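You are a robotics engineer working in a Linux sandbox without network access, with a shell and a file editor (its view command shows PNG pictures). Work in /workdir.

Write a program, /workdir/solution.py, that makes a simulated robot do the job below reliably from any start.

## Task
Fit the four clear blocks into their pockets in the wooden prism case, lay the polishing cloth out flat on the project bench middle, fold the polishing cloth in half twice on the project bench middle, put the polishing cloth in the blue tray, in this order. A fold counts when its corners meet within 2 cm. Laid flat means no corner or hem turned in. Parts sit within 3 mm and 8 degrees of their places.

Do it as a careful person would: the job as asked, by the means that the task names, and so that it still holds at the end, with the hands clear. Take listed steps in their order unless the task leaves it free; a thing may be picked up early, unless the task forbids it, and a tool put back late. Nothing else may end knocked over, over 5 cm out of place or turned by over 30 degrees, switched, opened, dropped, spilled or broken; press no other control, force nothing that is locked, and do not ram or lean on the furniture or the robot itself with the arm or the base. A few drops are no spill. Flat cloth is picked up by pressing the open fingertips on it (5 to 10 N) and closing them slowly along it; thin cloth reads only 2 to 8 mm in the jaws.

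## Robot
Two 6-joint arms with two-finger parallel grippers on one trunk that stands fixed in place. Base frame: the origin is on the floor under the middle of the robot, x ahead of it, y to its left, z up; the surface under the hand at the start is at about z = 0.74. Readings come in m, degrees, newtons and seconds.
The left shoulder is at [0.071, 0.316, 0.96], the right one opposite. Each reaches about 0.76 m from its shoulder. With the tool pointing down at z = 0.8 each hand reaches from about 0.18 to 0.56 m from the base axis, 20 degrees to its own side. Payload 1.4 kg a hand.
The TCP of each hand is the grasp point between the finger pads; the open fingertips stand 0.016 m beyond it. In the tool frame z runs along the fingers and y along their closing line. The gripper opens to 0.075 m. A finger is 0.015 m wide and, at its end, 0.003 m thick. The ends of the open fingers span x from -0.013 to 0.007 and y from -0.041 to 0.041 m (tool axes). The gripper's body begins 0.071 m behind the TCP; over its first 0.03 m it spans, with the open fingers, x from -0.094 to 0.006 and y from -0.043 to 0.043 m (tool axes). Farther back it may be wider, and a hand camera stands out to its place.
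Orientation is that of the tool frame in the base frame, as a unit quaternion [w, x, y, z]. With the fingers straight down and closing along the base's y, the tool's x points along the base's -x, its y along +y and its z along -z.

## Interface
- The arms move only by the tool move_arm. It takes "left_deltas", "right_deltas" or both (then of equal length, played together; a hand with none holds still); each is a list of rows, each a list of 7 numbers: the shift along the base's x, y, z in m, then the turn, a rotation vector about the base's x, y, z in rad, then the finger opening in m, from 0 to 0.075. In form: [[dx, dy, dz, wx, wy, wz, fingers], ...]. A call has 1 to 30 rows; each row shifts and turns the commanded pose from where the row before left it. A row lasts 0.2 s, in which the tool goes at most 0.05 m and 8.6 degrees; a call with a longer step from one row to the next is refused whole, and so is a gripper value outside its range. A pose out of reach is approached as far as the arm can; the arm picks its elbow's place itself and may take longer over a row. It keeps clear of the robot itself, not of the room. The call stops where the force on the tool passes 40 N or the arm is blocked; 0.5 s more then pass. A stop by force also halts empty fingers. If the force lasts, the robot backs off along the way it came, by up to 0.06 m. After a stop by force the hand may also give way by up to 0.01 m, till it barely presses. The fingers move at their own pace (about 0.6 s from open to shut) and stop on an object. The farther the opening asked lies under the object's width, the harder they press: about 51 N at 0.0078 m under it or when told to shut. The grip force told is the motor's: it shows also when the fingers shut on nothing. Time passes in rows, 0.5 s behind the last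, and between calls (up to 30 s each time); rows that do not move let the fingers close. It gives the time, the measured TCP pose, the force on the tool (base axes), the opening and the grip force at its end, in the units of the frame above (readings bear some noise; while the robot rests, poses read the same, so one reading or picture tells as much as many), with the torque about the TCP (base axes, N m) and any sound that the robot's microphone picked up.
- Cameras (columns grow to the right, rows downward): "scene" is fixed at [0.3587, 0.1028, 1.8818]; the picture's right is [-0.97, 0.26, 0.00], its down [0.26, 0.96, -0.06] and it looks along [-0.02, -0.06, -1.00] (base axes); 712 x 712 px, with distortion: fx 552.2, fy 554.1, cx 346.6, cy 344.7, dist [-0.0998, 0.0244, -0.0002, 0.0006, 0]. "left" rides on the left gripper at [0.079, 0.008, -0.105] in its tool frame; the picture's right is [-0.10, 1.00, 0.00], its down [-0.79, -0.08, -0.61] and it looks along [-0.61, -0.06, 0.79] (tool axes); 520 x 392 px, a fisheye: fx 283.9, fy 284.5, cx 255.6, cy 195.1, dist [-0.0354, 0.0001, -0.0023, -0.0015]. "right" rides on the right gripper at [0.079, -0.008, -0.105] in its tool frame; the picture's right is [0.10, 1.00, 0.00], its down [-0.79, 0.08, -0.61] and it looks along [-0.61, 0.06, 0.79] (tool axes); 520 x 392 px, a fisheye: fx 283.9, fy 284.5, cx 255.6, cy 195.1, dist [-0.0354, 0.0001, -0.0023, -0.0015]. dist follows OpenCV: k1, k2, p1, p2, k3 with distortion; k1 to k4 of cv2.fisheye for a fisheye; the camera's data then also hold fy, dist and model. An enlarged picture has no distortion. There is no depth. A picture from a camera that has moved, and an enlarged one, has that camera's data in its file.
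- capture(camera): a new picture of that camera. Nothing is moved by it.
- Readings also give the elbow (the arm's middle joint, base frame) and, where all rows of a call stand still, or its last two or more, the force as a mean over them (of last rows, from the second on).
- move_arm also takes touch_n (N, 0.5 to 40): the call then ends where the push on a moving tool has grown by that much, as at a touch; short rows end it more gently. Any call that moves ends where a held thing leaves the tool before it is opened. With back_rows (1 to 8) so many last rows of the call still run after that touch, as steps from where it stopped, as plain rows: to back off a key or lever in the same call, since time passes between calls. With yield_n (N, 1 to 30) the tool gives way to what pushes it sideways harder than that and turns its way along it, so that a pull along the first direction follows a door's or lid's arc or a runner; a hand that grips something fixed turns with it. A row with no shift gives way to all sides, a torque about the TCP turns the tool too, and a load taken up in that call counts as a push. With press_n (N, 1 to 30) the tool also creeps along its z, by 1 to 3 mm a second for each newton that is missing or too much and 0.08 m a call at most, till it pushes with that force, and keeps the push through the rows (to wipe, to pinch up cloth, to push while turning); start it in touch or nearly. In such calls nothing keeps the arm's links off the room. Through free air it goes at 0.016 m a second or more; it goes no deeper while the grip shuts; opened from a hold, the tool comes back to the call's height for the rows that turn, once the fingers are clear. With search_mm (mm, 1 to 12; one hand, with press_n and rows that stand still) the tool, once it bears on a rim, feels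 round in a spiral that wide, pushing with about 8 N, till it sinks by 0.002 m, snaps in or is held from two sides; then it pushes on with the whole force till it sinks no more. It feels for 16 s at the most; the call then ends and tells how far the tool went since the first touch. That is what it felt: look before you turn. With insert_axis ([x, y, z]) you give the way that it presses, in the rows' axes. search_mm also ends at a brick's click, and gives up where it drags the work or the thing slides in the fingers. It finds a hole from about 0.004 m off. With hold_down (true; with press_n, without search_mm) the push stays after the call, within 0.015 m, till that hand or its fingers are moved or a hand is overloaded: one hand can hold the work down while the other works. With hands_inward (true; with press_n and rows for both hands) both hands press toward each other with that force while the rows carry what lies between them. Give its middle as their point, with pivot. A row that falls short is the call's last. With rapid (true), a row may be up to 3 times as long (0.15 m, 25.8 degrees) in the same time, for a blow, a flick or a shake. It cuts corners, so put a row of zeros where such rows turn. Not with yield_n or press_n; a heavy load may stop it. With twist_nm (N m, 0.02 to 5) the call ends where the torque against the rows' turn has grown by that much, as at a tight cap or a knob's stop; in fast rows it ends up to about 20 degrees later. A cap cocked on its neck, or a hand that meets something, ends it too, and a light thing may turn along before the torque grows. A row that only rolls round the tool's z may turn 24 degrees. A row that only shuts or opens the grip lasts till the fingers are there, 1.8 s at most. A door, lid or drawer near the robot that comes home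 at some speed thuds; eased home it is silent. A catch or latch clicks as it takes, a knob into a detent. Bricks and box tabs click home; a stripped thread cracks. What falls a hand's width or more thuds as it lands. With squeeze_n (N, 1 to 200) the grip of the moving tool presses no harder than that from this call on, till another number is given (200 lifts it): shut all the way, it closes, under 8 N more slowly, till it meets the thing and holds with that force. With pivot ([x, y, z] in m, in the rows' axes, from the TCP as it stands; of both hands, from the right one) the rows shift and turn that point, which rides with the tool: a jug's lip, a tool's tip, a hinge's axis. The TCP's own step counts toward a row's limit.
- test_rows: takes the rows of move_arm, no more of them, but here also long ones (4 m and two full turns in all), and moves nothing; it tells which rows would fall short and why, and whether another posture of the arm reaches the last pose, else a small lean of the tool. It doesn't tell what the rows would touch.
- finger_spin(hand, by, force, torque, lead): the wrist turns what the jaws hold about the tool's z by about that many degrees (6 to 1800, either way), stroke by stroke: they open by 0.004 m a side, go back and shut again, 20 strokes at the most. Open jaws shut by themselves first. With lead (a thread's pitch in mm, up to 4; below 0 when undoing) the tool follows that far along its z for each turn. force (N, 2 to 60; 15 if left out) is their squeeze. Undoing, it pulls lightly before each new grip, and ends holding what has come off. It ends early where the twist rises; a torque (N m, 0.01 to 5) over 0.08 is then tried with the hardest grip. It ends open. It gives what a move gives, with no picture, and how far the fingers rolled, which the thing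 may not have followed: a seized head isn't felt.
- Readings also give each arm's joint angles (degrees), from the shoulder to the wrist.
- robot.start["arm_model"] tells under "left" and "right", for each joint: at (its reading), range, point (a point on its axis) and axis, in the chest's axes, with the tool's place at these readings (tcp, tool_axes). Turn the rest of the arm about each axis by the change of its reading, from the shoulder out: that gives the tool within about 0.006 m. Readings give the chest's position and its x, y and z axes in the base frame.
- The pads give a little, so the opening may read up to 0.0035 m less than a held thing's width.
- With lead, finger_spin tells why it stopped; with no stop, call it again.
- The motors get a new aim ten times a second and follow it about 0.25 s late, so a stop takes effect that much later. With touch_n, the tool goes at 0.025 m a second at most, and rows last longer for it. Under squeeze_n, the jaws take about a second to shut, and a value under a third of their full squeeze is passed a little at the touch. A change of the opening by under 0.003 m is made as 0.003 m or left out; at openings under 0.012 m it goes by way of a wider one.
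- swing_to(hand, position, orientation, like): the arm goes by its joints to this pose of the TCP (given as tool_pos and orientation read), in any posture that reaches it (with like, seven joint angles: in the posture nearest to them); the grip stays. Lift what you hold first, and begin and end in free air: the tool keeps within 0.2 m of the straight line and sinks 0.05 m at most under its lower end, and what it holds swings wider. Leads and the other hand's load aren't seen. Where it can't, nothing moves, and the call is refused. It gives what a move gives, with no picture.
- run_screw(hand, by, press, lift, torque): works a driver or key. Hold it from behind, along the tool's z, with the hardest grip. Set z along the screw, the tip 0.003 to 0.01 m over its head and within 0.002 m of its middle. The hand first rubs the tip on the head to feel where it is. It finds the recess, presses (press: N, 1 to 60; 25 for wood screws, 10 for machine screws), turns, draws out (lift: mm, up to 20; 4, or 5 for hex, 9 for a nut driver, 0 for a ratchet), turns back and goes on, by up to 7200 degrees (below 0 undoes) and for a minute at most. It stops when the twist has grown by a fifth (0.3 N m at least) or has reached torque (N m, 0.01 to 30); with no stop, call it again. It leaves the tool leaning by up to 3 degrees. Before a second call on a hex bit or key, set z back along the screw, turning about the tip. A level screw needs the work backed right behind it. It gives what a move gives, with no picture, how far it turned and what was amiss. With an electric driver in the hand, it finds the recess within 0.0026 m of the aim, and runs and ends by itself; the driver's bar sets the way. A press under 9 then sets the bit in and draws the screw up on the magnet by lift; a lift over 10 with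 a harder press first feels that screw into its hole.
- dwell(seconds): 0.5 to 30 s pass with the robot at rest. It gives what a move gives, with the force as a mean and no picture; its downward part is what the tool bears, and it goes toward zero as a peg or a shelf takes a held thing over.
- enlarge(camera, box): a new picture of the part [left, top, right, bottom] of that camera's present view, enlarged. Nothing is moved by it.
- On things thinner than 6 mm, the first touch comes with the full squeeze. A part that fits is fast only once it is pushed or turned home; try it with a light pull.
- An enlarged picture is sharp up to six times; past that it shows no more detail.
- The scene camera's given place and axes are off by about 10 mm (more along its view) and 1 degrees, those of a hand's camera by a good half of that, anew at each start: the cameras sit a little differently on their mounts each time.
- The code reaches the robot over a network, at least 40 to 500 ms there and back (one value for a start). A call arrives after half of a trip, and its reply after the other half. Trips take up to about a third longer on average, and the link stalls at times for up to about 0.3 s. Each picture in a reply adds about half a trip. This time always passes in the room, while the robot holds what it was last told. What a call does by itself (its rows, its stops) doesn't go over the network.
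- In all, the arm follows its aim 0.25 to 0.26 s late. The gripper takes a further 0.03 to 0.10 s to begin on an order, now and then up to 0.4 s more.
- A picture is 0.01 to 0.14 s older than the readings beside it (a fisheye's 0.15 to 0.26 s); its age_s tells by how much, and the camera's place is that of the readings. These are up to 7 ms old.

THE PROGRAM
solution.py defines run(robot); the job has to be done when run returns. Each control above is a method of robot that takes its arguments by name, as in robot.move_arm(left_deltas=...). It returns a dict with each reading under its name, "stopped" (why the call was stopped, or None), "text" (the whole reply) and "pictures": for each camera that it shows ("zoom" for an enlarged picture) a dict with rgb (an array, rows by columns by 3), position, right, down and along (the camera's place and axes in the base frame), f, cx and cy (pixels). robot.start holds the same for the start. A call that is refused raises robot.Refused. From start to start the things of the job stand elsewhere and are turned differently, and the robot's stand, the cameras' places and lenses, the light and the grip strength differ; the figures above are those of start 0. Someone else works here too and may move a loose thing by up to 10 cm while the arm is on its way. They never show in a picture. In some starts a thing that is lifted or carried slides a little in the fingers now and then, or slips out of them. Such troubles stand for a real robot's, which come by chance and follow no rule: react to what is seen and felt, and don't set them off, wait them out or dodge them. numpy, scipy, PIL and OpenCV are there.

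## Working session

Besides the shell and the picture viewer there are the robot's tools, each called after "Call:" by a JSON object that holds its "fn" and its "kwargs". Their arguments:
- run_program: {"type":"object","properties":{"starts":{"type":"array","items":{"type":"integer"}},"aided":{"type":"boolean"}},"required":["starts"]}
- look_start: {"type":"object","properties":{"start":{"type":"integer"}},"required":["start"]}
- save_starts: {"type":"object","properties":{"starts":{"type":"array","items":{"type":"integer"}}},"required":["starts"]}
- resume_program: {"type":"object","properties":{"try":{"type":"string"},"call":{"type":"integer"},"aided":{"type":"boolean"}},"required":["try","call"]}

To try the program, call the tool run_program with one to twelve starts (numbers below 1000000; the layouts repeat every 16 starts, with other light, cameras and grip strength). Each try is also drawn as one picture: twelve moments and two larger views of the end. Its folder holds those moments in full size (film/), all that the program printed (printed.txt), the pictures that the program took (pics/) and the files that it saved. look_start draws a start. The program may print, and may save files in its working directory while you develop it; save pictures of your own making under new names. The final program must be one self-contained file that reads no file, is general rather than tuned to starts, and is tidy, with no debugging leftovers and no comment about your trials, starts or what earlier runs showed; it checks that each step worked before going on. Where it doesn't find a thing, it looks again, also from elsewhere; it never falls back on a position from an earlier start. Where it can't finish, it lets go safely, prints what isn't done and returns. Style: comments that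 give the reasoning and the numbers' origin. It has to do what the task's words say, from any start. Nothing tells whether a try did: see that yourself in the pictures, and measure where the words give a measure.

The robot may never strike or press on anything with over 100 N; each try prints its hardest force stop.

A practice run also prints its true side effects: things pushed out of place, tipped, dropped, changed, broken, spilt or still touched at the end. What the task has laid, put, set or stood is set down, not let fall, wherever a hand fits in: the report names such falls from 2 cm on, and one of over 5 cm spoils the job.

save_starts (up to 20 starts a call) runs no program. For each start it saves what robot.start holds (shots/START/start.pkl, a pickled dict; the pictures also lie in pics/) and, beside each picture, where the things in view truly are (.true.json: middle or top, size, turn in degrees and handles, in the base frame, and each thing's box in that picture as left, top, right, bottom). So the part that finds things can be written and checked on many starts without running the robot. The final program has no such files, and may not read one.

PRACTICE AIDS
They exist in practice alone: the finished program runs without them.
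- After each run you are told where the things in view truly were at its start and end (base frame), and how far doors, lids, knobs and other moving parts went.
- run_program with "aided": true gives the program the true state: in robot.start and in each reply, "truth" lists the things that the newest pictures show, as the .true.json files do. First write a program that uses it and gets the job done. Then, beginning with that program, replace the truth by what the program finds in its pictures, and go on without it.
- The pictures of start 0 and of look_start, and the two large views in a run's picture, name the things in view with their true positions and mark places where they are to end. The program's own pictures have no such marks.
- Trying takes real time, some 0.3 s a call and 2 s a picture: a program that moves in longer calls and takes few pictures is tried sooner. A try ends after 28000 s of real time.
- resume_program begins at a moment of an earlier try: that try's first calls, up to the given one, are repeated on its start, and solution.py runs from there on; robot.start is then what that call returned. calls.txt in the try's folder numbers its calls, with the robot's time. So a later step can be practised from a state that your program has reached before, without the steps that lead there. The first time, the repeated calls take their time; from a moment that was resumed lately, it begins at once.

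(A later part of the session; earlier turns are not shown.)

```bash
mkdir -p /workdir/src && cd /workdir && cat > solution.py <<'EOF'
import numpy as np, time, pickle, os, sys
def run(robot):
    print(os.getcwd(), os.listdir('.'), sys.version, [a for a in dir(robot) if not a.startswith('_')])
    s=robot.start
    print([t for t in s['truth']][:1] if not isinstance(s['truth'],dict) else s['truth'].keys())
    t0=time.time()
    r=robot.move_arm(right_deltas=[[0,-0.04,0.01,0,0,0,0.075]]*8)
    print(time.time()-t0, r['text'], r.keys(), r['pictures'].keys())
    t0=time.time()
    r=robot.enlarge(camera='scene',box=[220,285,380,445])
    print(time.time()-t0, r['text'], r.keys(), {k:(v if k!='rgb' else v.shape) for k,v in r['pictures']['zoom'].items()})
    r=robot.enlarge(camera='scene',box=[320,470,460,610])
    r=robot.enlarge(camera='scene',box=[200,480,320,600])
    t0=time.time()
    r=robot.move_arm(left_deltas=[[0.02,-0.02,-0.01,0,0,0,0.075]]*6)
    print(time.time()-t0, r['text'])
    for i in range(3):
        r=robot.move_arm(left_deltas=[[0,0,0,0,0,0,0.075]])
        print(r['t'],r['left_tool_pos'])
    t0=time.time()
    r=robot.capture(camera='left')
    print(time.time()-t0, r['text'])
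    r=robot.enlarge(camera='left',box=[160,100,360,250])
    print(time.time()-t0, r['text'], r.keys(), {k:(v if k!='rgb' else v.shape) for k,v in r['pictures']['zoom'].items()})
    r=robot.enlarge(camera='left',box=[60,0,460,392])
    print(time.time()-t0, r['text'], r.keys(), {k:(v if k!='rgb' else v.shape) for k,v in r['pictures']['zoom'].items()})
    r=robot.test_rows(left_deltas=[[0.3,0,-0.1,0,0,0,0.075]])
    print(r)
    t0=time.time()
    r=robot.dwell(seconds=10)
    print(time.time()-t0, r['text'])
EOF
```

```text
(no output)
```

Call:
{"fn": "run_program", "kwargs": {"starts": [0], "aided": true}}

```text
start 0: the program ran to its end; ended at 19 s after 13 calls; force stops 0; side effects: none; picture: runs/002_start0/film.png
truly, at the start (base frame, m): wooden prism case middle [0.608, 0.378, 0.75], turned 172.0 degrees; triangular prism middle [0.346, 0.395, 0.765], turned -70.0 degrees; half-round block middle [0.266, 0.523, 0.754], turned -86.0 degrees; oblong block middle [0.436, 0.367, 0.765], turned -126.0 degrees; round block middle [0.458, 0.475, 0.759], turned -96.0 degrees; polishing cloth middle [0.446, 0.063, 0.764], its own corners [[0.435, 0.18, 0.741], [0.477, 0.101, 0.741], [0.435, -0.082, 0.741], [0.411, 0.116, 0.776]], 17% lying open; cloth tray top [0.451, -0.242, 0.744], turned -96.0 degrees; prism board middle [0.369, 0.438, 0.746], turned -90.0 degrees; blue tray middle [0.451, -0.242, 0.752], turned -96.0 degrees
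truly, at the end (base frame, m): wooden prism case middle [0.608, 0.378, 0.75], turned 172.0 degrees; triangular prism middle [0.346, 0.395, 0.765], turned -70.0 degrees; half-round block middle [0.266, 0.523, 0.754], turned -86.0 degrees; oblong block middle [0.436, 0.367, 0.765], turned -126.0 degrees; round block middle [0.458, 0.475, 0.759], turned -96.0 degrees; polishing cloth middle [0.446, 0.063, 0.764], its own corners [[0.435, 0.18, 0.741], [0.477, 0.101, 0.741], [0.435, -0.082, 0.741], [0.411, 0.116, 0.776]], 17% lying open; cloth tray top [0.451, -0.242, 0.744], turned -96.0 degrees; prism board middle [0.369, 0.438, 0.746], turned -90.0 degrees; blue tray middle [0.451, -0.242, 0.752], turned -96.0 degrees
would fall short': 'row 1 (row 1: joint 4 at its end (1 is at the shoulder); short by 0.08 m and 0.0 degrees; no clear posture reaches the last pose from here; it does with the tool turned by [21.0, -21.0, 0.0] degrees about the base axes)', 'truth': [{'name': 'wooden prism case', 'centre': [0.608, 0.378, 0.75], 'size': [0.176, 0.146, 0.021], 'yaw': 172.0, 'tilt': 0, 'foot_top_z': [0.74, 0.761]}, {'name': 'triangular prism', 'centre': [0.346, 0.395, 0.765], 'size': [0.052, 0.045, 0.026], 'yaw': -70.0, 'tilt': 0, 'foot_top_z': [0.752, 0.778]}, {'name': 'half-round block', 'centre': [0.266, 0.523, 0.754], 'size': [0.056, 0.028, 0.026], 'yaw': -86.0, 'tilt': 90, 'foot_top_z': [0.74, 0.768]}, {'name': 'oblong block', 'centre': [0.436, 0.367, 0.765], 'size': [0.056, 0.028, 0.026], 'yaw': -126.0, 'tilt': 0, 'foot_top_z': [0.752, 0.778]}, {'name': 'round block', 'centre': [0.458, 0.475, 0.759], 'size': [0.038, 0.038, 0.026], 'yaw': -96.0, 'tilt': 24, 'foot_top_z': [0.739, 0.78]}, {'name': 'polishing cloth', 'centre': [0.446, 0.063, 0.764], 'corners': [[0.478, -0.09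, 0.741], [0.492, 0.179, 0.745], [0.423, 0.174, 0.756], [0.435, -0.082, 0.741]], 'top_z': 0.815, 'own_corners': [[0.435, 0.18, 0.741], [0.477, 0.101, 0.741], [0.435, -0.082, 0.741], [0.411, 0.116, 0.776]], 'lies_open': 0.17}, {'name': 'cloth tray', 'top': [0.451, -0.242, 0.744], 'size': [0.254, 0.254], 'yaw': -96.0}, {'name': 'prism board', 'centre': [0.369, 0.438, 0.746], 'size': [0.18, 0.145, 0.012], 'yaw': -90.0, 'tilt': 0, 'foot_top_z': [0.74, 0.752]}, {'name': 'blue tray', 'centre': [0.451, -0.242, 0.752], 'size': [0.26, 0.26, 0.025], 'yaw': -96.0, 'tilt': 0, 'foot_top_z': [0.74, 0.765]}], 'pictures': {}}
5.274481296539307 t: 19.2
left_tool_pos: [0.2927, 0.4099, 0.9336]
left_orientation: [0.001, -0.001, 1.0, 0.002]
left_force: [-0.1, 0.5, -0.4]
left_mean force: [-0.04, 0.23, 0.45]
left_wrist_torque: [0.0, -0.02, -0.02]
left_opening: 0.075
left_grasp_force: 0.2
left_joint angles: [-21.5, 6.4, 0.0, 108.4, 65.0, 90.2, -21.4]
left_elbow: [0.1059, 0.318, 1.2221]
right_tool_pos: [0.2743, -0.3095, 1.0311]
right_orientation: [-0.003, -0.002, 1.0, 0.0]
right_force: [-0.2, 0.9, -0.3]
right_mean force: [-0.07, 0.24, -0.64]
right_wrist_torque: [-0.02, 0.02, -0.03]
right_opening: 0.075
right_grasp_force: 0.0
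right_joint angles: [-2.1, -1.6, 0.0, 94.6, 87.4, 90.0, -2.3]
right_elbow: [0.0722, -0.2999, 1.224]
chest position: [0.0001, -0.0001, 0.9601]
chest axes: [[1.0, 0.0, 0.0], [0.0, 1.0, 0.0], [0.0, 0.0, 1.0]]
```

```bash
cd /workdir; ls -R runs/002_start0; cat runs/002_start0/calls.txt; head -c 7000 runs/002_start0/printed.txt | cut -c1-900 | grep -v -E "^(right_|chest|left_wrist|left_elbow)"
```

```text
runs/002_start0:
calls.txt
film
film.png
pics
printed.txt
solution.py

runs/002_start0/film:
00_0s.png
01_0s.png
02_6s.png
03_6s.png
04_6s.png
05_6s.png
06_19s.png
07_19s.png
08_19s.png
09_19s.png
10_19s.png
11_19s.png

runs/002_start0/pics:
000_left.json
000_left.png
000_right.json
000_right.png
000_scene.json
000_scene.png
002_zoom.json
002_zoom.png
003_zoom.json
003_zoom.png
004_zoom.json
004_zoom.png
010_left.json
010_left.png
011_zoom.json
011_zoom.png
012_zoom.json
012_zoom.png
1 2.2 s move_arm
2 2.4 s enlarge
3 2.7 s enlarge
4 3.0 s enlarge
5 5.0 s move_arm
6 5.8 s move_arm
7 6.7 s move_arm
8 7.6 s move_arm
9 7.7 s capture
10 8.0 s enlarge
11 8.2 s enlarge
12 8.5 s test_rows
13 19.2 s dwell
/workdir/runs/002_start0 ['.link', 'solution.py', 'printed.txt', 'pics'] 3.13.15 (main, Aug  5 2026, 12:25:43) [GCC 15.3.0] ['Refused', 'start']
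[{'name': 'wooden prism case', 'centre': [0.608, 0.378, 0.75], 'size': [0.176, 0.146, 0.021], 'yaw': 172.0, 'tilt': 0, 'foot_top_z': [0.74, 0.761]}]
1.5149712562561035 t: 2.2
left_tool_pos: [0.1748, 0.5297, 0.9905]
left_orientation: [-0.003, -0.002, 1.0, 0.005]
left_force: [0.1, 0.3, 0.2]
left_opening: 0.075
left_grasp_force: 0.0
left_joint angles: [-55.0, 1.3, 0.0, 101.0, 77.4, 90.7, -54.7]
right hand out of reach, approached as far as the arm can: row 8 (row 8: joint 4 at its end (1 is at the shoulder); short by 0.032 m and 0.0 degrees)
right joints allow a turn about the tool's z of: [70.0, -60.0]
1.96848464012146 4.41 times; it has an f, cx and cy of its own dict_keys(['stopped', 'text', '4.41 times; it has an f, cx and cy of its own', 'truth', 'pictures']) {'position': array([0.3587, 0.1028, 1.8818]), 'right': array([-0.9653,  0.2612,  0.    ]), 'down': array([ 0.2607,  0.9637, -0.0577]), 'along': array([-0.0151, -0.0557, -0.9983]), 'f': 2437.6, 'cx': 564.0, 'cy': 265.3, 'age_s': 0.02, 'rgb': (712, 712, 3)}
1.287109613418579 t: 5.0
left_tool_pos: [0.2935, 0.4106, 0.9347]
left_orientation: [0.003, -0.002, 1.0, 0.003]
left_force: [0.3, 0.3, 0.4]
left_opening: 0.075
left_grasp_force: 0.1
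left_joint angles: [-21.7, 6.4, 0.0, 108.1, 65.1, 90.1, -21.5]
left joints allow a turn about the tool's z of: [100.0, -150.0]
5.8 [0.293, 0.4102, 0.9343]
6.7 [0.293, 0.4102, 0.9341]
7.6 [0.293, 0.4102, 0.9341]
1.521681308746338 taken
2.936755657196045 2.37 times; it has an f, cx and cy of its own dict_keys(['stopped', 'text', '2.37 times; it has an f, cx and cy of its own', 'truth', 'pictures']) {'position': array([0.2127, 0.4175, 1.0383]), 'right': array([0.0941, 0.9955, 0.0039]), 'down': array([ 0.7857, -0.0767,  0.6139]), 'along': array([ 0.6115, -0.0546, -0.7894]), 'f': 672.0, 'cx': 247.2, 'cy': 314.3, 'age_s': 0.189, 'rgb': (520, 520, 3)}
4.460386276245117 0.77 times; it has an f, cx and cy of its own dict_keys(['stopped', 'text', '0.77 times; it has an f, cx and cy of its own', 'truth', 'pictures']) {'position': array([0.2127, 0.4175, 1.0383]), 'right': array([0.0942, 0.9955, 0.0039]), 'down': array([ 0.7857, -0.0767,  0.6138]), 'along': array([ 0.6115, -0.0547, -0.7894]), 'f': 218.1, 'cx': 249.3, 'cy': 257.6, 'age_s': 0.197, 'rgb': (520, 520, 3)}
{'stopped': None, 'text': 'left hand would fall short: row 1 (row 1: joint 4 at its end (1 is at the shoulder); short by 0.08 m and 0.0 degrees; no clear posture reaches the last pose from here; it does with the tool turned by [21.0, -21.0, 0.0] degrees about the base axes)', 'left hand would fall short': 'row 1 (row 1: joint 4 at its end (1 is at the shoulder); short by 0.08 m and 0.0 degrees; no clear posture reaches the last pose from here; it does with the tool turned by [21.0, -21.0, 0.0] degrees about the base axes)', 'truth': [{'name': 'wooden prism case', 'centre': [0.608, 0.378, 0.75], 'size': [0.176, 0.146, 0.021], 'yaw': 172.0, 'tilt': 0, 'foot_top_z': [0.74, 0.761]}, {'name': 'triangular prism', 'centre': [0.346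, 0.395, 0.765], 'size': [0.052, 0.045, 0.026], 'yaw': -70.0, 'tilt': 0, 'foot_top_z': [0.752, 0.778]}, {'name': 'half-round block', 'centre': [0.266, 0.523, 0.754], '
5.274481296539307 t: 19.2
left_tool_pos: [0.2927, 0.4099, 0.9336]
left_orientation: [0.001, -0.001, 1.0, 0.002]
left_force: [-0.1, 0.5, -0.4]
left_mean force: [-0.04, 0.23, 0.45]
left_opening: 0.075
left_grasp_force: 0.2
left_joint angles: [-21.5, 6.4, 0.0, 108.4, 65.0, 90.2, -21.4]
```

```bash
cd /workdir; cat > src/mont.py <<'EOF'
#!/usr/bin/env python3
"""mont.py out cols size files..."""
import sys
from PIL import Image, ImageDraw
out,cols,size=sys.argv[1],int(sys.argv[2]),int(sys.argv[3]); fs=sys.argv[4:]
ims=[]
for f in fs:
    im=Image.open(f).convert('RGB'); k=size/max(im.size)
    im=im.resize((int(im.size[0]*k),int(im.size[1]*k)),Image.LANCZOS)
    ImageDraw.Draw(im).text((3,3),'/'.join(f.split('/')[-3:]).replace('/pics','').replace('.png',''),fill=(255,0,0))
    ims.append(im)
h=max(i.size[1] for i in ims)
W=Image.new('RGB',(cols*size,h*((len(ims)+cols-1)//cols)))
for i,im in enumerate(ims): W.paste(im,((i%cols)*size,(i//cols)*h))
W.save(out)
EOF
chmod +x src/mont.py; p=runs/002_start0/pics; src/mont.py v/a.png 3 600 $p/002_zoom.png $p/003_zoom.png $p/004_zoom.png $p/010_left.png $p/011_zoom.png $p/012_zoom.png
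```

```text
(no output)
```

View /workdir/v/a.png

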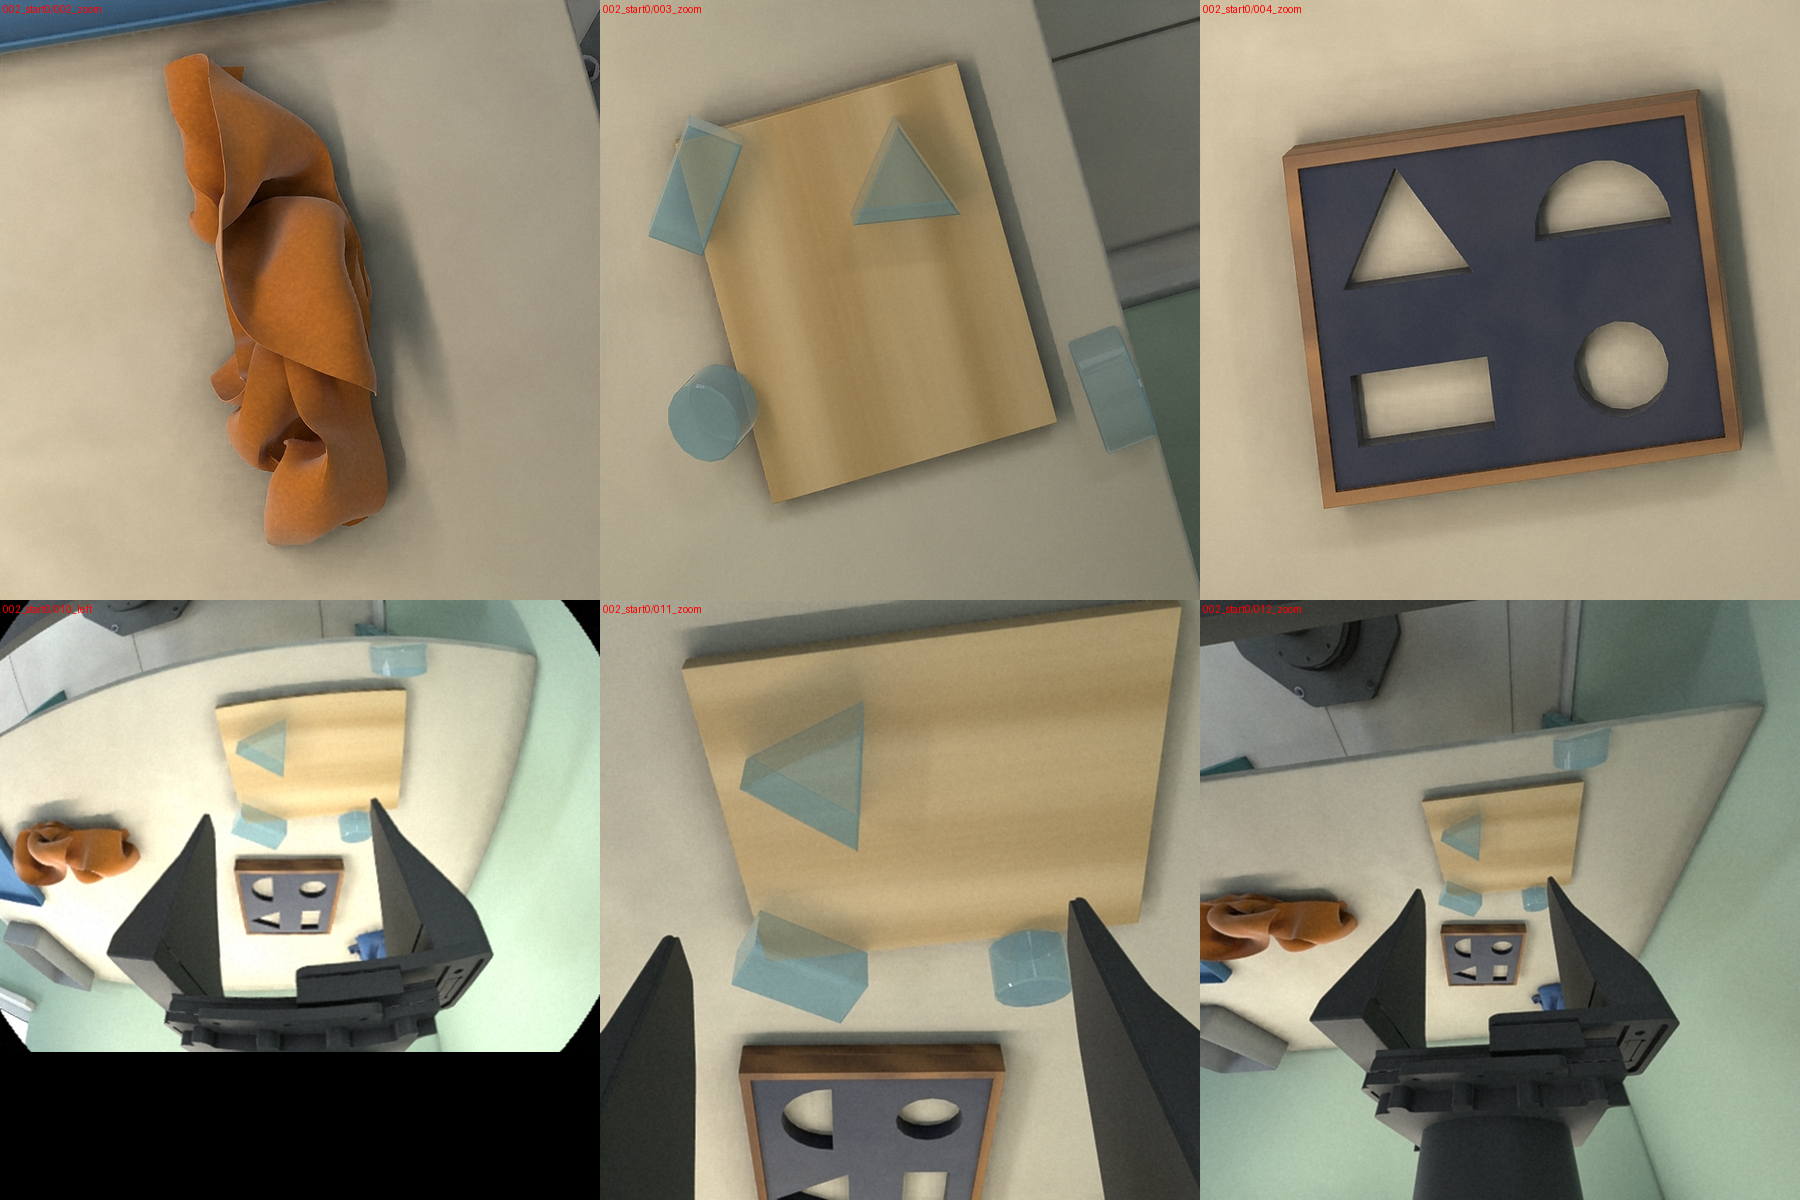

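View /workdir/runs/002_start0/film.png

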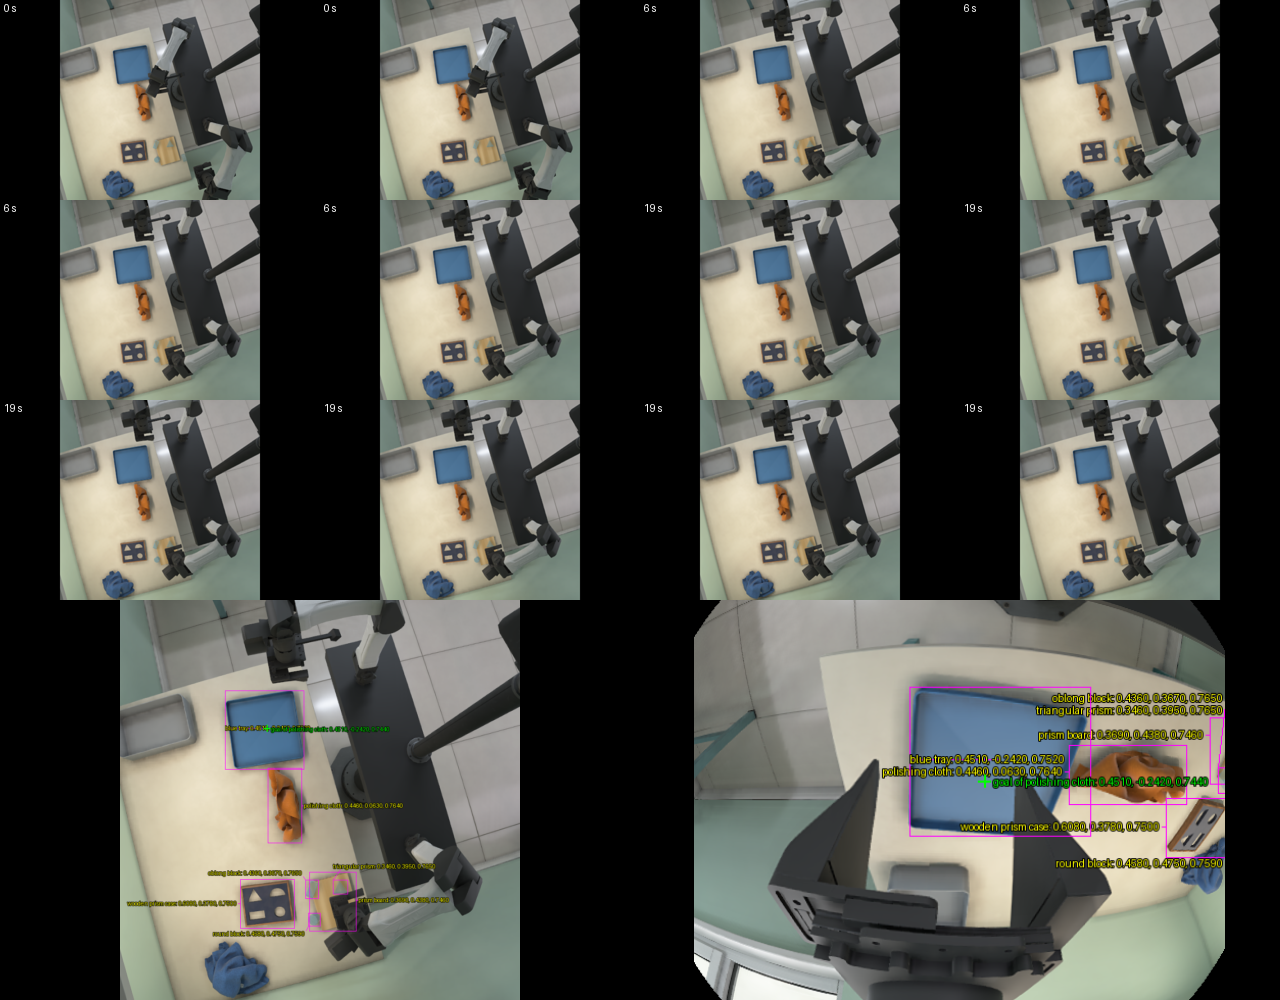

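```bash
cd /workdir; cat > src/k0.py <<'EOF'
import pickle, numpy as np, json
from scipy.spatial.transform import Rotation as Rot
np.set_printoptions(precision=4,suppress=True,linewidth=150)
sizes=set()
for s in range(16):
    for c in ['scene','left','right']:
        for th in json.load(open(f'shots/{s}/pics/000_{c}.true.json'))['things']:
            if 'size' in th: sizes.add((th['name'],tuple(th['size'])))
print(sizes)
for s in [0,3,5]:
  st=pickle.load(open(f'shots/{s}/start.pkl','rb'))
  for h in ['left','right']:
    m=st['arm_model'][h]
    # bring to the zero pose
    P=np.array(m['point']);A=np.array(m['axis']);q=np.radians(m['at']);tcp=np.array(m['tcp']);R=np.array(m['tool_axes']).T
    for i in [0,1,3,4,5,6]:
        r=Rot.from_rotvec(-q[i]*A[i]/np.linalg.norm(A[i])).as_matrix()
        for j in range(i+1,7): P[j]=P[i]+r@(P[j]-P[i]); A[j]=r@A[j]
        tcp=P[i]+r@(tcp-P[i]); R=r@R
    if s==0 or h=='left':
        print(s,h); print(np.c_[P,A][[0,1,3,4,5,6]]); print(tcp); print(R.ravel())
for s in range(16):
    st=pickle.load(open(f'shots/{s}/start.pkl','rb'))
    out=[]
    for h in ['left','right']:
        p=st['pictures'][h]; q=st[h+'_orientation']; R=Rot.from_quat(q[1:]+q[:1]).as_matrix()
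        out+=[R.T@(p['position']-st[h+'_tool_pos']),R.T@p['along'],p['f'],p['rgb'].shape[:2]]
    if s<6: print(*out, st['chest position'], st['pictures']['scene']['rgb'].shape)
EOF
python3 src/k0.py
```

```text
{('prism board', (0.18, 0.145, 0.012)), ('triangular prism', (0.052, 0.045, 0.026)), ('cloth tray', (0.254, 0.254)), ('wooden prism case', (0.176, 0.146, 0.021)), ('half-round block', (0.056, 0.028, 0.026)), ('oblong block', (0.056, 0.028, 0.026)), ('round block', (0.038, 0.038, 0.026)), ('project bench middle', (0.44, 0.44)), ('blue tray', (0.26, 0.26, 0.025))}
0 left
[[ 0.06    0.3    -0.0409  0.      0.     -1.    ]
 [ 0.08    0.3     0.     -0.0001  1.      0.    ]
 [ 0.08    0.3     0.264  -0.0001  1.     -0.    ]
 [ 0.0199  0.3     0.509  -0.0001  1.      0.    ]
 [-0.0196  0.3     0.583  -1.     -0.0001  0.    ]
 [ 0.0199  0.2647  0.583  -0.      1.      0.    ]]
[0.064  0.1337 0.583 ]
[ 1.     -0.      0.      0.0001 -0.0001 -1.      0.      1.     -0.    ]
0 right
[[ 0.06   -0.3    -0.0409  0.      0.      1.    ]
 [ 0.08   -0.3     0.     -0.0001  1.      0.    ]
 [ 0.08   -0.3     0.264  -0.0001  1.     -0.    ]
 [ 0.02   -0.3     0.509  -0.0001  1.      0.    ]
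 [-0.0196 -0.3     0.583   1.      0.0001  0.    ]
 [ 0.02   -0.2647  0.583  -0.0001  1.      0.0001]]
[ 0.064  -0.1337  0.5831]
[ 1.      0.0001 -0.0001  0.0001  0.0001  1.      0.0001 -1.      0.0001]
3 left
[[ 0.06    0.3    -0.0409  0.      0.     -1.    ]
 [ 0.08    0.3     0.     -0.0001  1.      0.    ]
 [ 0.0801  0.3     0.264  -0.0001  1.      0.    ]
 [ 0.02    0.3     0.509  -0.0001  1.      0.    ]
 [-0.0194  0.3     0.583  -1.     -0.0001  0.0001]
 [ 0.02    0.2647  0.583  -0.0002  1.      0.    ]]
[0.0641 0.1337 0.583 ]
[ 1.      0.0002  0.0002  0.0002 -0.0001 -1.     -0.0001  1.     -0.    ]
5 left
[[ 0.06    0.3    -0.0409  0.      0.     -1.    ]
 [ 0.08    0.3     0.      0.      1.      0.    ]
 [ 0.08    0.2999  0.264   0.      1.     -0.    ]
 [ 0.02    0.3     0.509   0.      1.      0.    ]
 [-0.0195  0.3     0.5831 -1.      0.      0.    ]
 [ 0.0199  0.2648  0.5831  0.0001  1.      0.    ]]
[0.0639 0.1338 0.5831]
[ 1.      0.     -0.0001 -0.     -0.     -1.     -0.      1.     -0.    ]
[ 0.08    0.0078 -0.1043] [-0.6086 -0.0586  0.7912] 283.9 (392, 520) [ 0.0793 -0.0072 -0.1046] [-0.6096  0.0596  0.7905] 283.9 (392, 520) [0.0001, -0.0001, 0.9601] (712, 712, 3)
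[ 0.0799  0.0076 -0.104 ] [-0.611  -0.0604  0.7892] 283.9 (392, 520) [ 0.0792 -0.0069 -0.1048] [-0.6096  0.0592  0.7905] 283.9 (392, 520) [-0.0001, 0.0003, 0.9599] (712, 712, 3)
[ 0.08    0.0073 -0.1043] [-0.6089 -0.0601  0.791 ] 283.9 (392, 520) [ 0.0798 -0.0075 -0.1045] [-0.6086  0.0589  0.7913] 283.9 (392, 520) [0.0, 0.0, 0.96] (712, 712, 3)
[ 0.0784  0.0076 -0.1045] [-0.6095 -0.0592  0.7905] 283.9 (392, 520) [ 0.0787 -0.0085 -0.1049] [-0.6093  0.0594  0.7908] 283.9 (392, 520) [0.0002, 0.0001, 0.9601] (712, 712, 3)
[ 0.0801  0.0079 -0.1043] [-0.6093 -0.0588  0.7906] 283.9 (392, 520) [ 0.0796 -0.0071 -0.1048] [-0.6092  0.0608  0.7907] 283.9 (392, 520) [-0.0001, -0.0, 0.9601] (712, 712, 3)
[ 0.0787  0.007  -0.1046] [-0.6088 -0.0578  0.7912] 283.9 (392, 520) [ 0.0797 -0.0082 -0.1046] [-0.6093  0.0595  0.7908] 283.9 (392, 520) [-0.0, -0.0002, 0.9602] (712, 712, 3)
```

```bash
cd /workdir; cat > src/k1.py <<'EOF'
import pickle, numpy as np, cv2, json
from PIL import Image
def project(p,X):
    d=X-p['position']; x=d@p['right'];y=d@p['down'];z=d@p['along']
    x=x/z;y=y/z;r2=x*x+y*y;k=p['dist']
    g=1+k[0]*r2+k[1]*r2*r2
    return np.stack([p['f']*(x*g+2*k[2]*x*y+k[3]*(r2+2*x*x))+p['cx'],p['fy']*(y*g+k[2]*(r2+2*y*y)+2*k[3]*x*y)+p['cy']],-1)
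ims=[]
for s in [0,3,6,9,12,13]:
    st=pickle.load(open(f'shots/{s}/start.pkl','rb'));p=st['pictures']['scene']
    xs=np.arange(1.05,-0.15,-0.002);ys=np.arange(0.95,-0.65,-0.002)
    X=np.stack(list(np.meshgrid(xs,ys,indexing='ij'))+[np.full((len(xs),len(ys)),0.74)],-1)
    uv=project(p,X).astype(np.float32)
    im=cv2.remap(p['rgb'],uv[...,0],uv[...,1],cv2.INTER_LINEAR)
    for x in np.arange(0,1.01,0.1):
        for y in np.arange(-0.6,0.91,0.1):
            cv2.circle(im,(int(round((0.95-y)/0.002)),int(round((1.05-x)/0.002))),3 if abs(x)<0.01 or abs(y)<0.01 else 1,(255,0,0),-1)
    for th in json.load(open(f'shots/{s}/pics/000_scene.true.json'))['things']:
        if th['name']=='project bench middle':
            c=th['top'];b=cv2.boxPoints((((0.95-c[1])/0.002,(1.05-c[0])/0.002),(220,220),9));cv2.polylines(im,[b.astype(int)],True,(0,160,0))
    cv2.putText(im,str(s),(10,30),0,1,(255,0,0),2)
    ims.append(im)
Image.fromarray(np.vstack([np.hstack(ims[i:i+2]) for i in (0,2,4)])).save('v/a.png')
EOF
python3 src/k1.py
```

```text
(no output)
```

View /workdir/v/a.png

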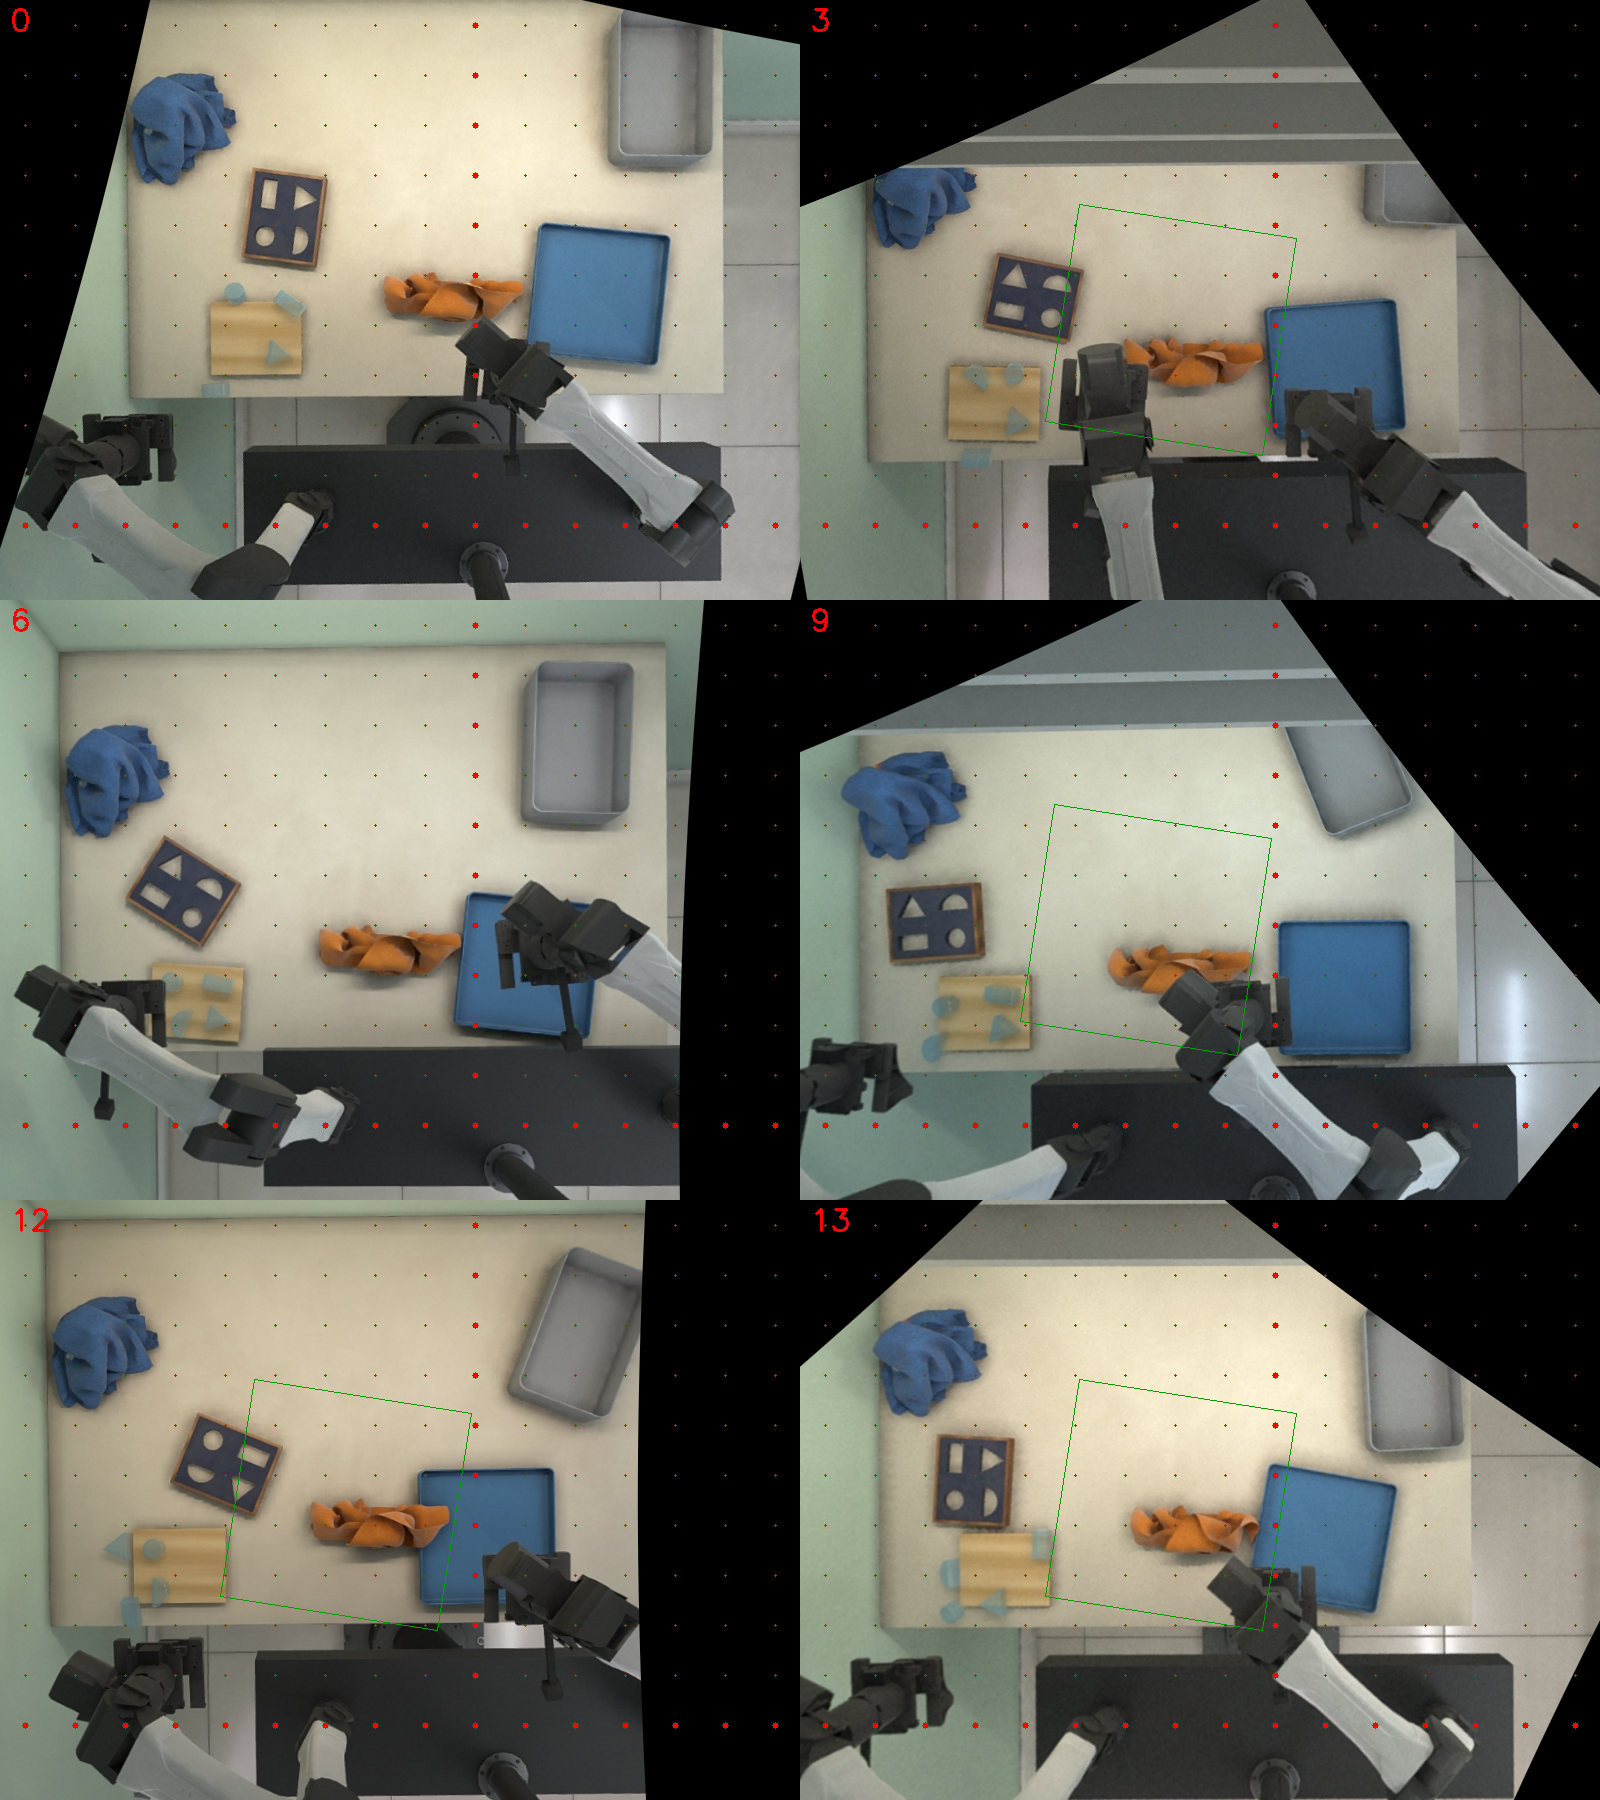

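```bash
cd /workdir; cat > src/a_geom.py <<'EOF'
import math

import cv2
import numpy as np
from scipy import ndimage
from scipy.optimize import least_squares
from scipy.spatial.transform import Rotation

# ---------------------------------------------------------------------------
# Geometry. Poses are 4 x 4 matrices; lengths are in m and angles in rad.
# ---------------------------------------------------------------------------

DEG = math.pi / 180
EX, EY, EZ = np.eye(3)
BENCH_Z = 0.74        # the bench's top, from the robot's description
TIP = 0.016           # the fingertips stand this far beyond the TCP
OPEN = 0.075          # the widest opening of a gripper


def vec(*values):
    return np.array(values, float)


def unit(v):
    return v / (np.linalg.norm(v) + 1e-12)


def cross2(a, b):
    return a[..., 0] * b[..., 1] - a[..., 1] * b[..., 0]


def heading(v):
    return math.atan2(v[1], v[0])


def along(angle):
    """The level unit vector with this heading."""
    return vec(math.cos(angle), math.sin(angle), 0.0)


def wrap(angle, period=2 * math.pi):
    return (angle + period / 2) % period - period / 2


def turn(rotvec):
    return cv2.Rodrigues(np.asarray(rotvec, float))[0]


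def rotvec_of(R):
    return Rotation.from_matrix(R).as_rotvec()


def pose(R=None, p=(0, 0, 0)):
    T = np.eye(4)
    if R is not None:
        T[:3, :3] = R
    T[:3, 3] = p
    return T


def inverse(T):
    return pose(T[:3, :3].T, -T[:3, :3].T @ T[:3, 3])


def apply(T, points):
    return np.asarray(points) @ T[:3, :3].T + T[:3, 3]


def shifted(T, shift):
    return pose(T[:3, :3], T[:3, 3] + shift)


def raised(T, dz):
    return shifted(T, EZ * dz)


def nudged(T, x):
    """T turned by x[3:] about its own origin and shifted by x[:3] (outer axes)."""
    return pose(turn(x[3:6]) @ T[:3, :3], T[:3, 3] + x[:3])


def gap(A, B):
    """The six numbers for which nudged(A, gap) is B."""
    return np.r_[B[:3, 3] - A[:3, 3], rotvec_of(B[:3, :3] @ A[:3, :3].T)]


def level_pose(x, y, z, yaw):
    return pose(turn(EZ * yaw), (x, y, z))


def tool_axes(facing, lean=0.0):
    """Fingers down, the hand's camera looking toward the heading `facing`, the jaws
    closing across it. `lean` swings the fingertips forward, about the closing line."""
    return turn(EZ * facing) @ turn(EY * (math.pi - lean))


# ---------------------------------------------------------------------------
# The arm. The numbers are robot.start["arm_model"] of the left arm, turned back
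# to zero readings, in the base frame; the right arm is its mirror image.
# ---------------------------------------------------------------------------

JOINT_POINTS = np.array([[0.06, 0.3, 0.96], [0.08, 0.3, 0.96], [0.08, 0.3, 1.224],
                         [0.02, 0.3, 1.469], [0.02, 0.3, 1.543], [0.02, 0.3, 1.543]])
JOINT_AXES = np.array([-EZ, EY, EY, EY, -EX, EY])
TOOL_AT_ZERO = pose(np.array([[1.0, 0, 0], [0, 0, -1], [0, 1, 0]]), (0.064, 0.1337, 1.543))
JOINT_LOW = vec(-148, -88, 2, -88, 2, -118) * DEG
JOINT_HIGH = vec(173, 118, 175, 88, 178, 118) * DEG
MIRROR = np.diag([1.0, -1.0, 1.0, 1.0])


def link_frames(q):
    """How far each link of the left arm is carried from its place at zero readings."""
    frames, T = [], np.eye(4)
    for angle, point, axis in zip(q, JOINT_POINTS, JOINT_AXES):
        R = turn(axis * angle)
        T = T @ pose(R, point - R @ point)
        frames.append(T)
    return frames


def forward(side, q):
    T = link_frames(q)[-1] @ TOOL_AT_ZERO
    return T if side == "left" else MIRROR @ T @ MIRROR


def joints_for(side, T):
    """The elbow-up joint angles for a tool pose, limits aside; None beyond the arm's length."""
    if side == "right":
        T = MIRROR @ T @ MIRROR
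    wrist = apply(T, apply(inverse(TOOL_AT_ZERO), JOINT_POINTS[5])) - JOINT_POINTS[0]
    azimuth = heading(wrist)
    R = turn(-EZ * azimuth) @ T[:3, :3]
    q5 = math.acos(np.clip(-R[1, 2], -1, 1))
    pitch = math.atan2(R[0, 2], R[2, 2]) % (2 * math.pi)
    upper, fore, crank, last = 0.264, math.hypot(0.06, 0.245), math.atan2(0.06, 0.245), 0.074
    r = math.hypot(wrist[0], wrist[1]) - 0.02 - last * math.sin(pitch)
    z = wrist[2] - last * math.cos(pitch)
    cosine = (r * r + z * z - upper ** 2 - fore ** 2) / (2 * upper * fore)
    if abs(cosine) > 1:
        return None
    bend = math.acos(cosine)
    q2 = math.atan2(r, z) - math.atan2(fore * math.sin(bend), upper + fore * cosine)
    rest = turn(EX * q5) @ turn(-EY * pitch) @ R @ TOOL_AT_ZERO[:3, :3].T
    return vec(-azimuth, q2, bend + crank, pitch - q2 - bend - crank, q5,
               math.atan2(rest[0, 2], rest[0, 0]))


def spare(side, T):
    """By how much the tightest joint stays inside its range at this pose (< 0: out of reach).
    The elbow counts from 25 degrees, as the arm is stretched straight at 14."""
    q = joints_for(side, T)
    if q is None:
        return -1.0
    return min((q - JOINT_LOW).min(), (JOINT_HIGH - q).min(), q[2] - 25 * DEG)


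# ---------------------------------------------------------------------------
# Pictures
# ---------------------------------------------------------------------------

class View:
    """A picture with its lens. `given` is the camera pose that came with it (x right,
    y down, z along); `T` is the best knowledge of where the camera truly was."""

    def __init__(self, picture):
        self.rgb = picture["rgb"]
        self.size = vec(self.rgb.shape[1], self.rgb.shape[0])
        self.f = vec(picture["f"], picture.get("fy", picture["f"]))
        self.centre = vec(picture["cx"], picture["cy"])
        self.model = picture.get("model")
        self.dist = np.array(picture.get("dist", np.zeros(5)), float)
        u, _, vt = np.linalg.svd(np.array([picture["right"], picture["down"], picture["along"]]).T)
        self.given = pose(u @ vt, picture["position"])
        self.T = self.given

    def pixels_of(self, local):
        """Pixels of points in the camera's own frame."""
        k, xy, z = self.dist, local[..., :2], local[..., 2:]
        if self.model == "fisheye":
            r = np.linalg.norm(xy, axis=-1, keepdims=True) + 1e-12
            a = np.arctan2(r, z)
            a2 = np.minimum(a * a, 2.0)
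            xy = xy / r * a * (1 + a2 * (k[0] + a2 * (k[1] + a2 * (k[2] + a2 * k[3]))))
        else:
            xy = xy / np.maximum(z, 1e-4)
            if self.model:
                x, y = xy[..., 0], xy[..., 1]
                r2 = np.minimum(x * x + y * y, 2.0)
                gain = 1 + r2 * (k[0] + r2 * (k[1] + r2 * k[4]))
                xy = np.stack([x * gain + 2 * k[2] * x * y + k[3] * (r2 + 2 * x * x),
                               y * gain + 2 * k[3] * x * y + k[2] * (r2 + 2 * y * y)], -1)
        return xy * self.f + self.centre

    def project(self, points):
        return self.pixels_of(apply(inverse(self.T), points))

    def rays(self, pixels):
        """Unit directions (base axes) in which these pixels look."""
        pixels = np.asarray(pixels, float)
        xy = ((pixels - self.centre) / self.f).reshape(-1, 1, 2)
        if self.model == "fisheye":
            xy = cv2.fisheye.undistortPoints(xy, np.eye(3), self.dist)
        elif self.model:
            xy = cv2.undistortPoints(xy, np.eye(3), self.dist)
        d = np.c_[xy.reshape(-1, 2), np.ones(len(xy))] @ self.T[:3, :3].T
        return (d / np.linalg.norm(d, axis=1, keepdims=True)).reshape(pixels.shape[:-1] + (3,))

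    def on_level(self, pixels, z):
        """Where these pixels' rays meet the level plane at height z."""
        d = self.rays(pixels)
        return self.T[:3, 3] + d * ((z - self.T[2, 3]) / np.minimum(d[..., 2:], -1e-3))

    def shows(self, pixels, margin=2):
        return np.all((pixels >= margin) & (pixels <= self.size - 1 - margin), axis=-1)


def sample(image, pixels):
    """Bilinear values of an image at an array of pixel places."""
    flat = np.ascontiguousarray(pixels, np.float32).reshape(-1, pixels.shape[-2], 2)
    values = cv2.remap(image, flat, None, cv2.INTER_LINEAR, borderMode=cv2.BORDER_REPLICATE)
    return values.reshape(pixels.shape[:-1] + image.shape[2:])
EOF
cat > src/dev.py <<'EOF'

# ---- development only
import pickle as _pk, time as _tm
class Rec:
    """wraps the robot; logs all replies"""
    def __init__(s, robot):
        s.r=robot; s.start=robot.start; s.Refused=robot.Refused; s.n=0; s.f=open('log.pkl','wb'); s.truth={}
        s.keep('start',{},robot.start); s.t0=_tm.time()
    def keep(s,name,kw,r):
        for t in r.get('truth',[]): s.truth[t['name']]=t
        d={k:v for k,v in r.items() if k!='pictures'}
        d['pictures']={c:{a:b for a,b in p.items() if a!='rgb'} for c,p in r.get('pictures',{}).items()}
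        _pk.dump((s.n,name,kw,d),s.f); s.f.flush()
    def note(s,name,**kw):
        _pk.dump((s.n,'note:'+name,kw,{}),s.f); s.f.flush()
    def __getattr__(s,name):
        f=getattr(s.r,name)
        def g(**kw):
            r=f(**kw); s.n+=1; s.keep(name,kw,r); return r
        return g
np.set_printoptions(precision=4,suppress=True,linewidth=170)
EOF
cat > src/e1.py <<'EOF'
def rd(r,side):
    q=r[side+'_orientation']; return pose(Rotation.from_quat(q[1:]+q[:1]).as_matrix(), r[side+'_tool_pos'])
def rows_to(side,A,B,grip,step=0.04):
    qa,qb=joints_for(side,A),joints_for(side,B)
    n=1
    while True:
        P=[forward(side,qa+(qb-qa)*i/n) for i in range(n+1)]
        R=[gap(P[i],P[i+1]) for i in range(n)]
        if all(np.linalg.norm(r[:3])<step and np.linalg.norm(r[3:])<8*DEG for r in R): break
        n+=1
    return [list(map(float,r))+[grip] for r in R]
def run(robot):
    robot=Rec(robot); r=robot.start
    c=np.array(robot.truth['wooden prism case']['centre'])
    cmd=rd(r,'left'); rng=np.random.default_rng(1)
    A=rd(r,'right'); robot.move_arm(right_deltas=rows_to('right',A,pose(tool_axes(0),(0.27,-0.3,0.96)),0.075))
    def go(B,grip=0.075):
        nonlocal cmd
        rows=rows_to('left',cmd,B,grip)+[[0,0,0,0,0,0,grip]]
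        for i in range(0,len(rows),30): r=robot.move_arm(left_deltas=rows[i:i+30])
        cmd=B
        print(robot.n,r['stopped'],'err',gap(B,rd(r,'left'))*vec(1e3,1e3,1e3,57.3,57.3,57.3).round(1),'dq',((joints_for('left',rd(r,'left'))-joints_for('left',B))/DEG).round(2),r['left_force'])
        return r
    go(pose(tool_axes(0.3),(0.3,0.45,0.92)))
    robot.enlarge(camera='scene',box=[int(v) for v in np.r_[View(robot.start['pictures']['scene']).project(c)-60,View(robot.start['pictures']['scene']).project(c)+60]])
    az=heading(c-JOINT_POINTS[0]); k=0; Ts=[]
    while len(Ts)<30:
        facing=az+rng.uniform(-1.9,1.9); lean=rng.uniform(-0.3,0.6)
        R=turn(rng.normal(0,0.12,3))@tool_axes(facing,lean)
        # camera looks at the case in the upper half of its picture
        d=R@unit(vec(-0.61+rng.uniform(0.2,0.4),rng.uniform(-.1,.1),0.79+0.15))
        p=c-d*rng.uniform(0.18,0.27)-R@vec(0.079,0.008,-0.105)
        T=pose(R,p)
        if spare('left',T)>4*DEG and p[2]>0.81 and apply(T,vec(-0.07,0,-0.25))[1]<c[1]+0.12: Ts.append(T)
    Ts.sort(key=lambda T:joints_for('left',T)[5]+rng.normal(0,0.4))
    for T in Ts:
        go(T); robot.capture(camera='left')
    # small steps
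    for d in [(2,0,0),(2,0,0),(2,0,0),(-2,0,0),(-2,0,0),(-2,0,0),(-2,0,0),(0,2,0),(0,2,0),(0,2,0),(0,-2,0),(0,-2,0),(0,-2,0),(0,0,2),(0,0,2),(0,0,2),(0,0,-2),(0,0,-2),(0,0,-2)]:
        go(shifted(cmd,np.array(d)*1e-3))
        if robot.n%3==0: robot.capture(camera='left')
    print(_tm.time()-robot.t0)
EOF
cat src/a_geom.py src/dev.py src/e1.py > solution.py
python3 - <<'EOF'
import sys,pickle; sys.path.insert(0,'/workdir')
from solution import *
st=pickle.load(open('/workdir/shots/3/start.pkl','rb'))
for s in ['left','right']:
    T=rd(st,s); q=joints_for(s,T); print(q/DEG, st[s+'_joint angles'], gap(T,forward(s,q)))
EOF
```

```text
[ -8.6875   7.6034 100.7534  71.3452  90.417   -9.2615] [-8.7, 7.6, 0.0, 100.8, 71.3, 90.4, -9.3] [ 0.  0.  0.  0. -0. -0.]
[50.2295 28.8439 72.3631 78.2658 89.5586 49.8877] [50.2, 28.9, 0.0, 72.2, 78.4, 89.6, 49.9] [ 0.  0.  0.  0. -0. -0.]
```

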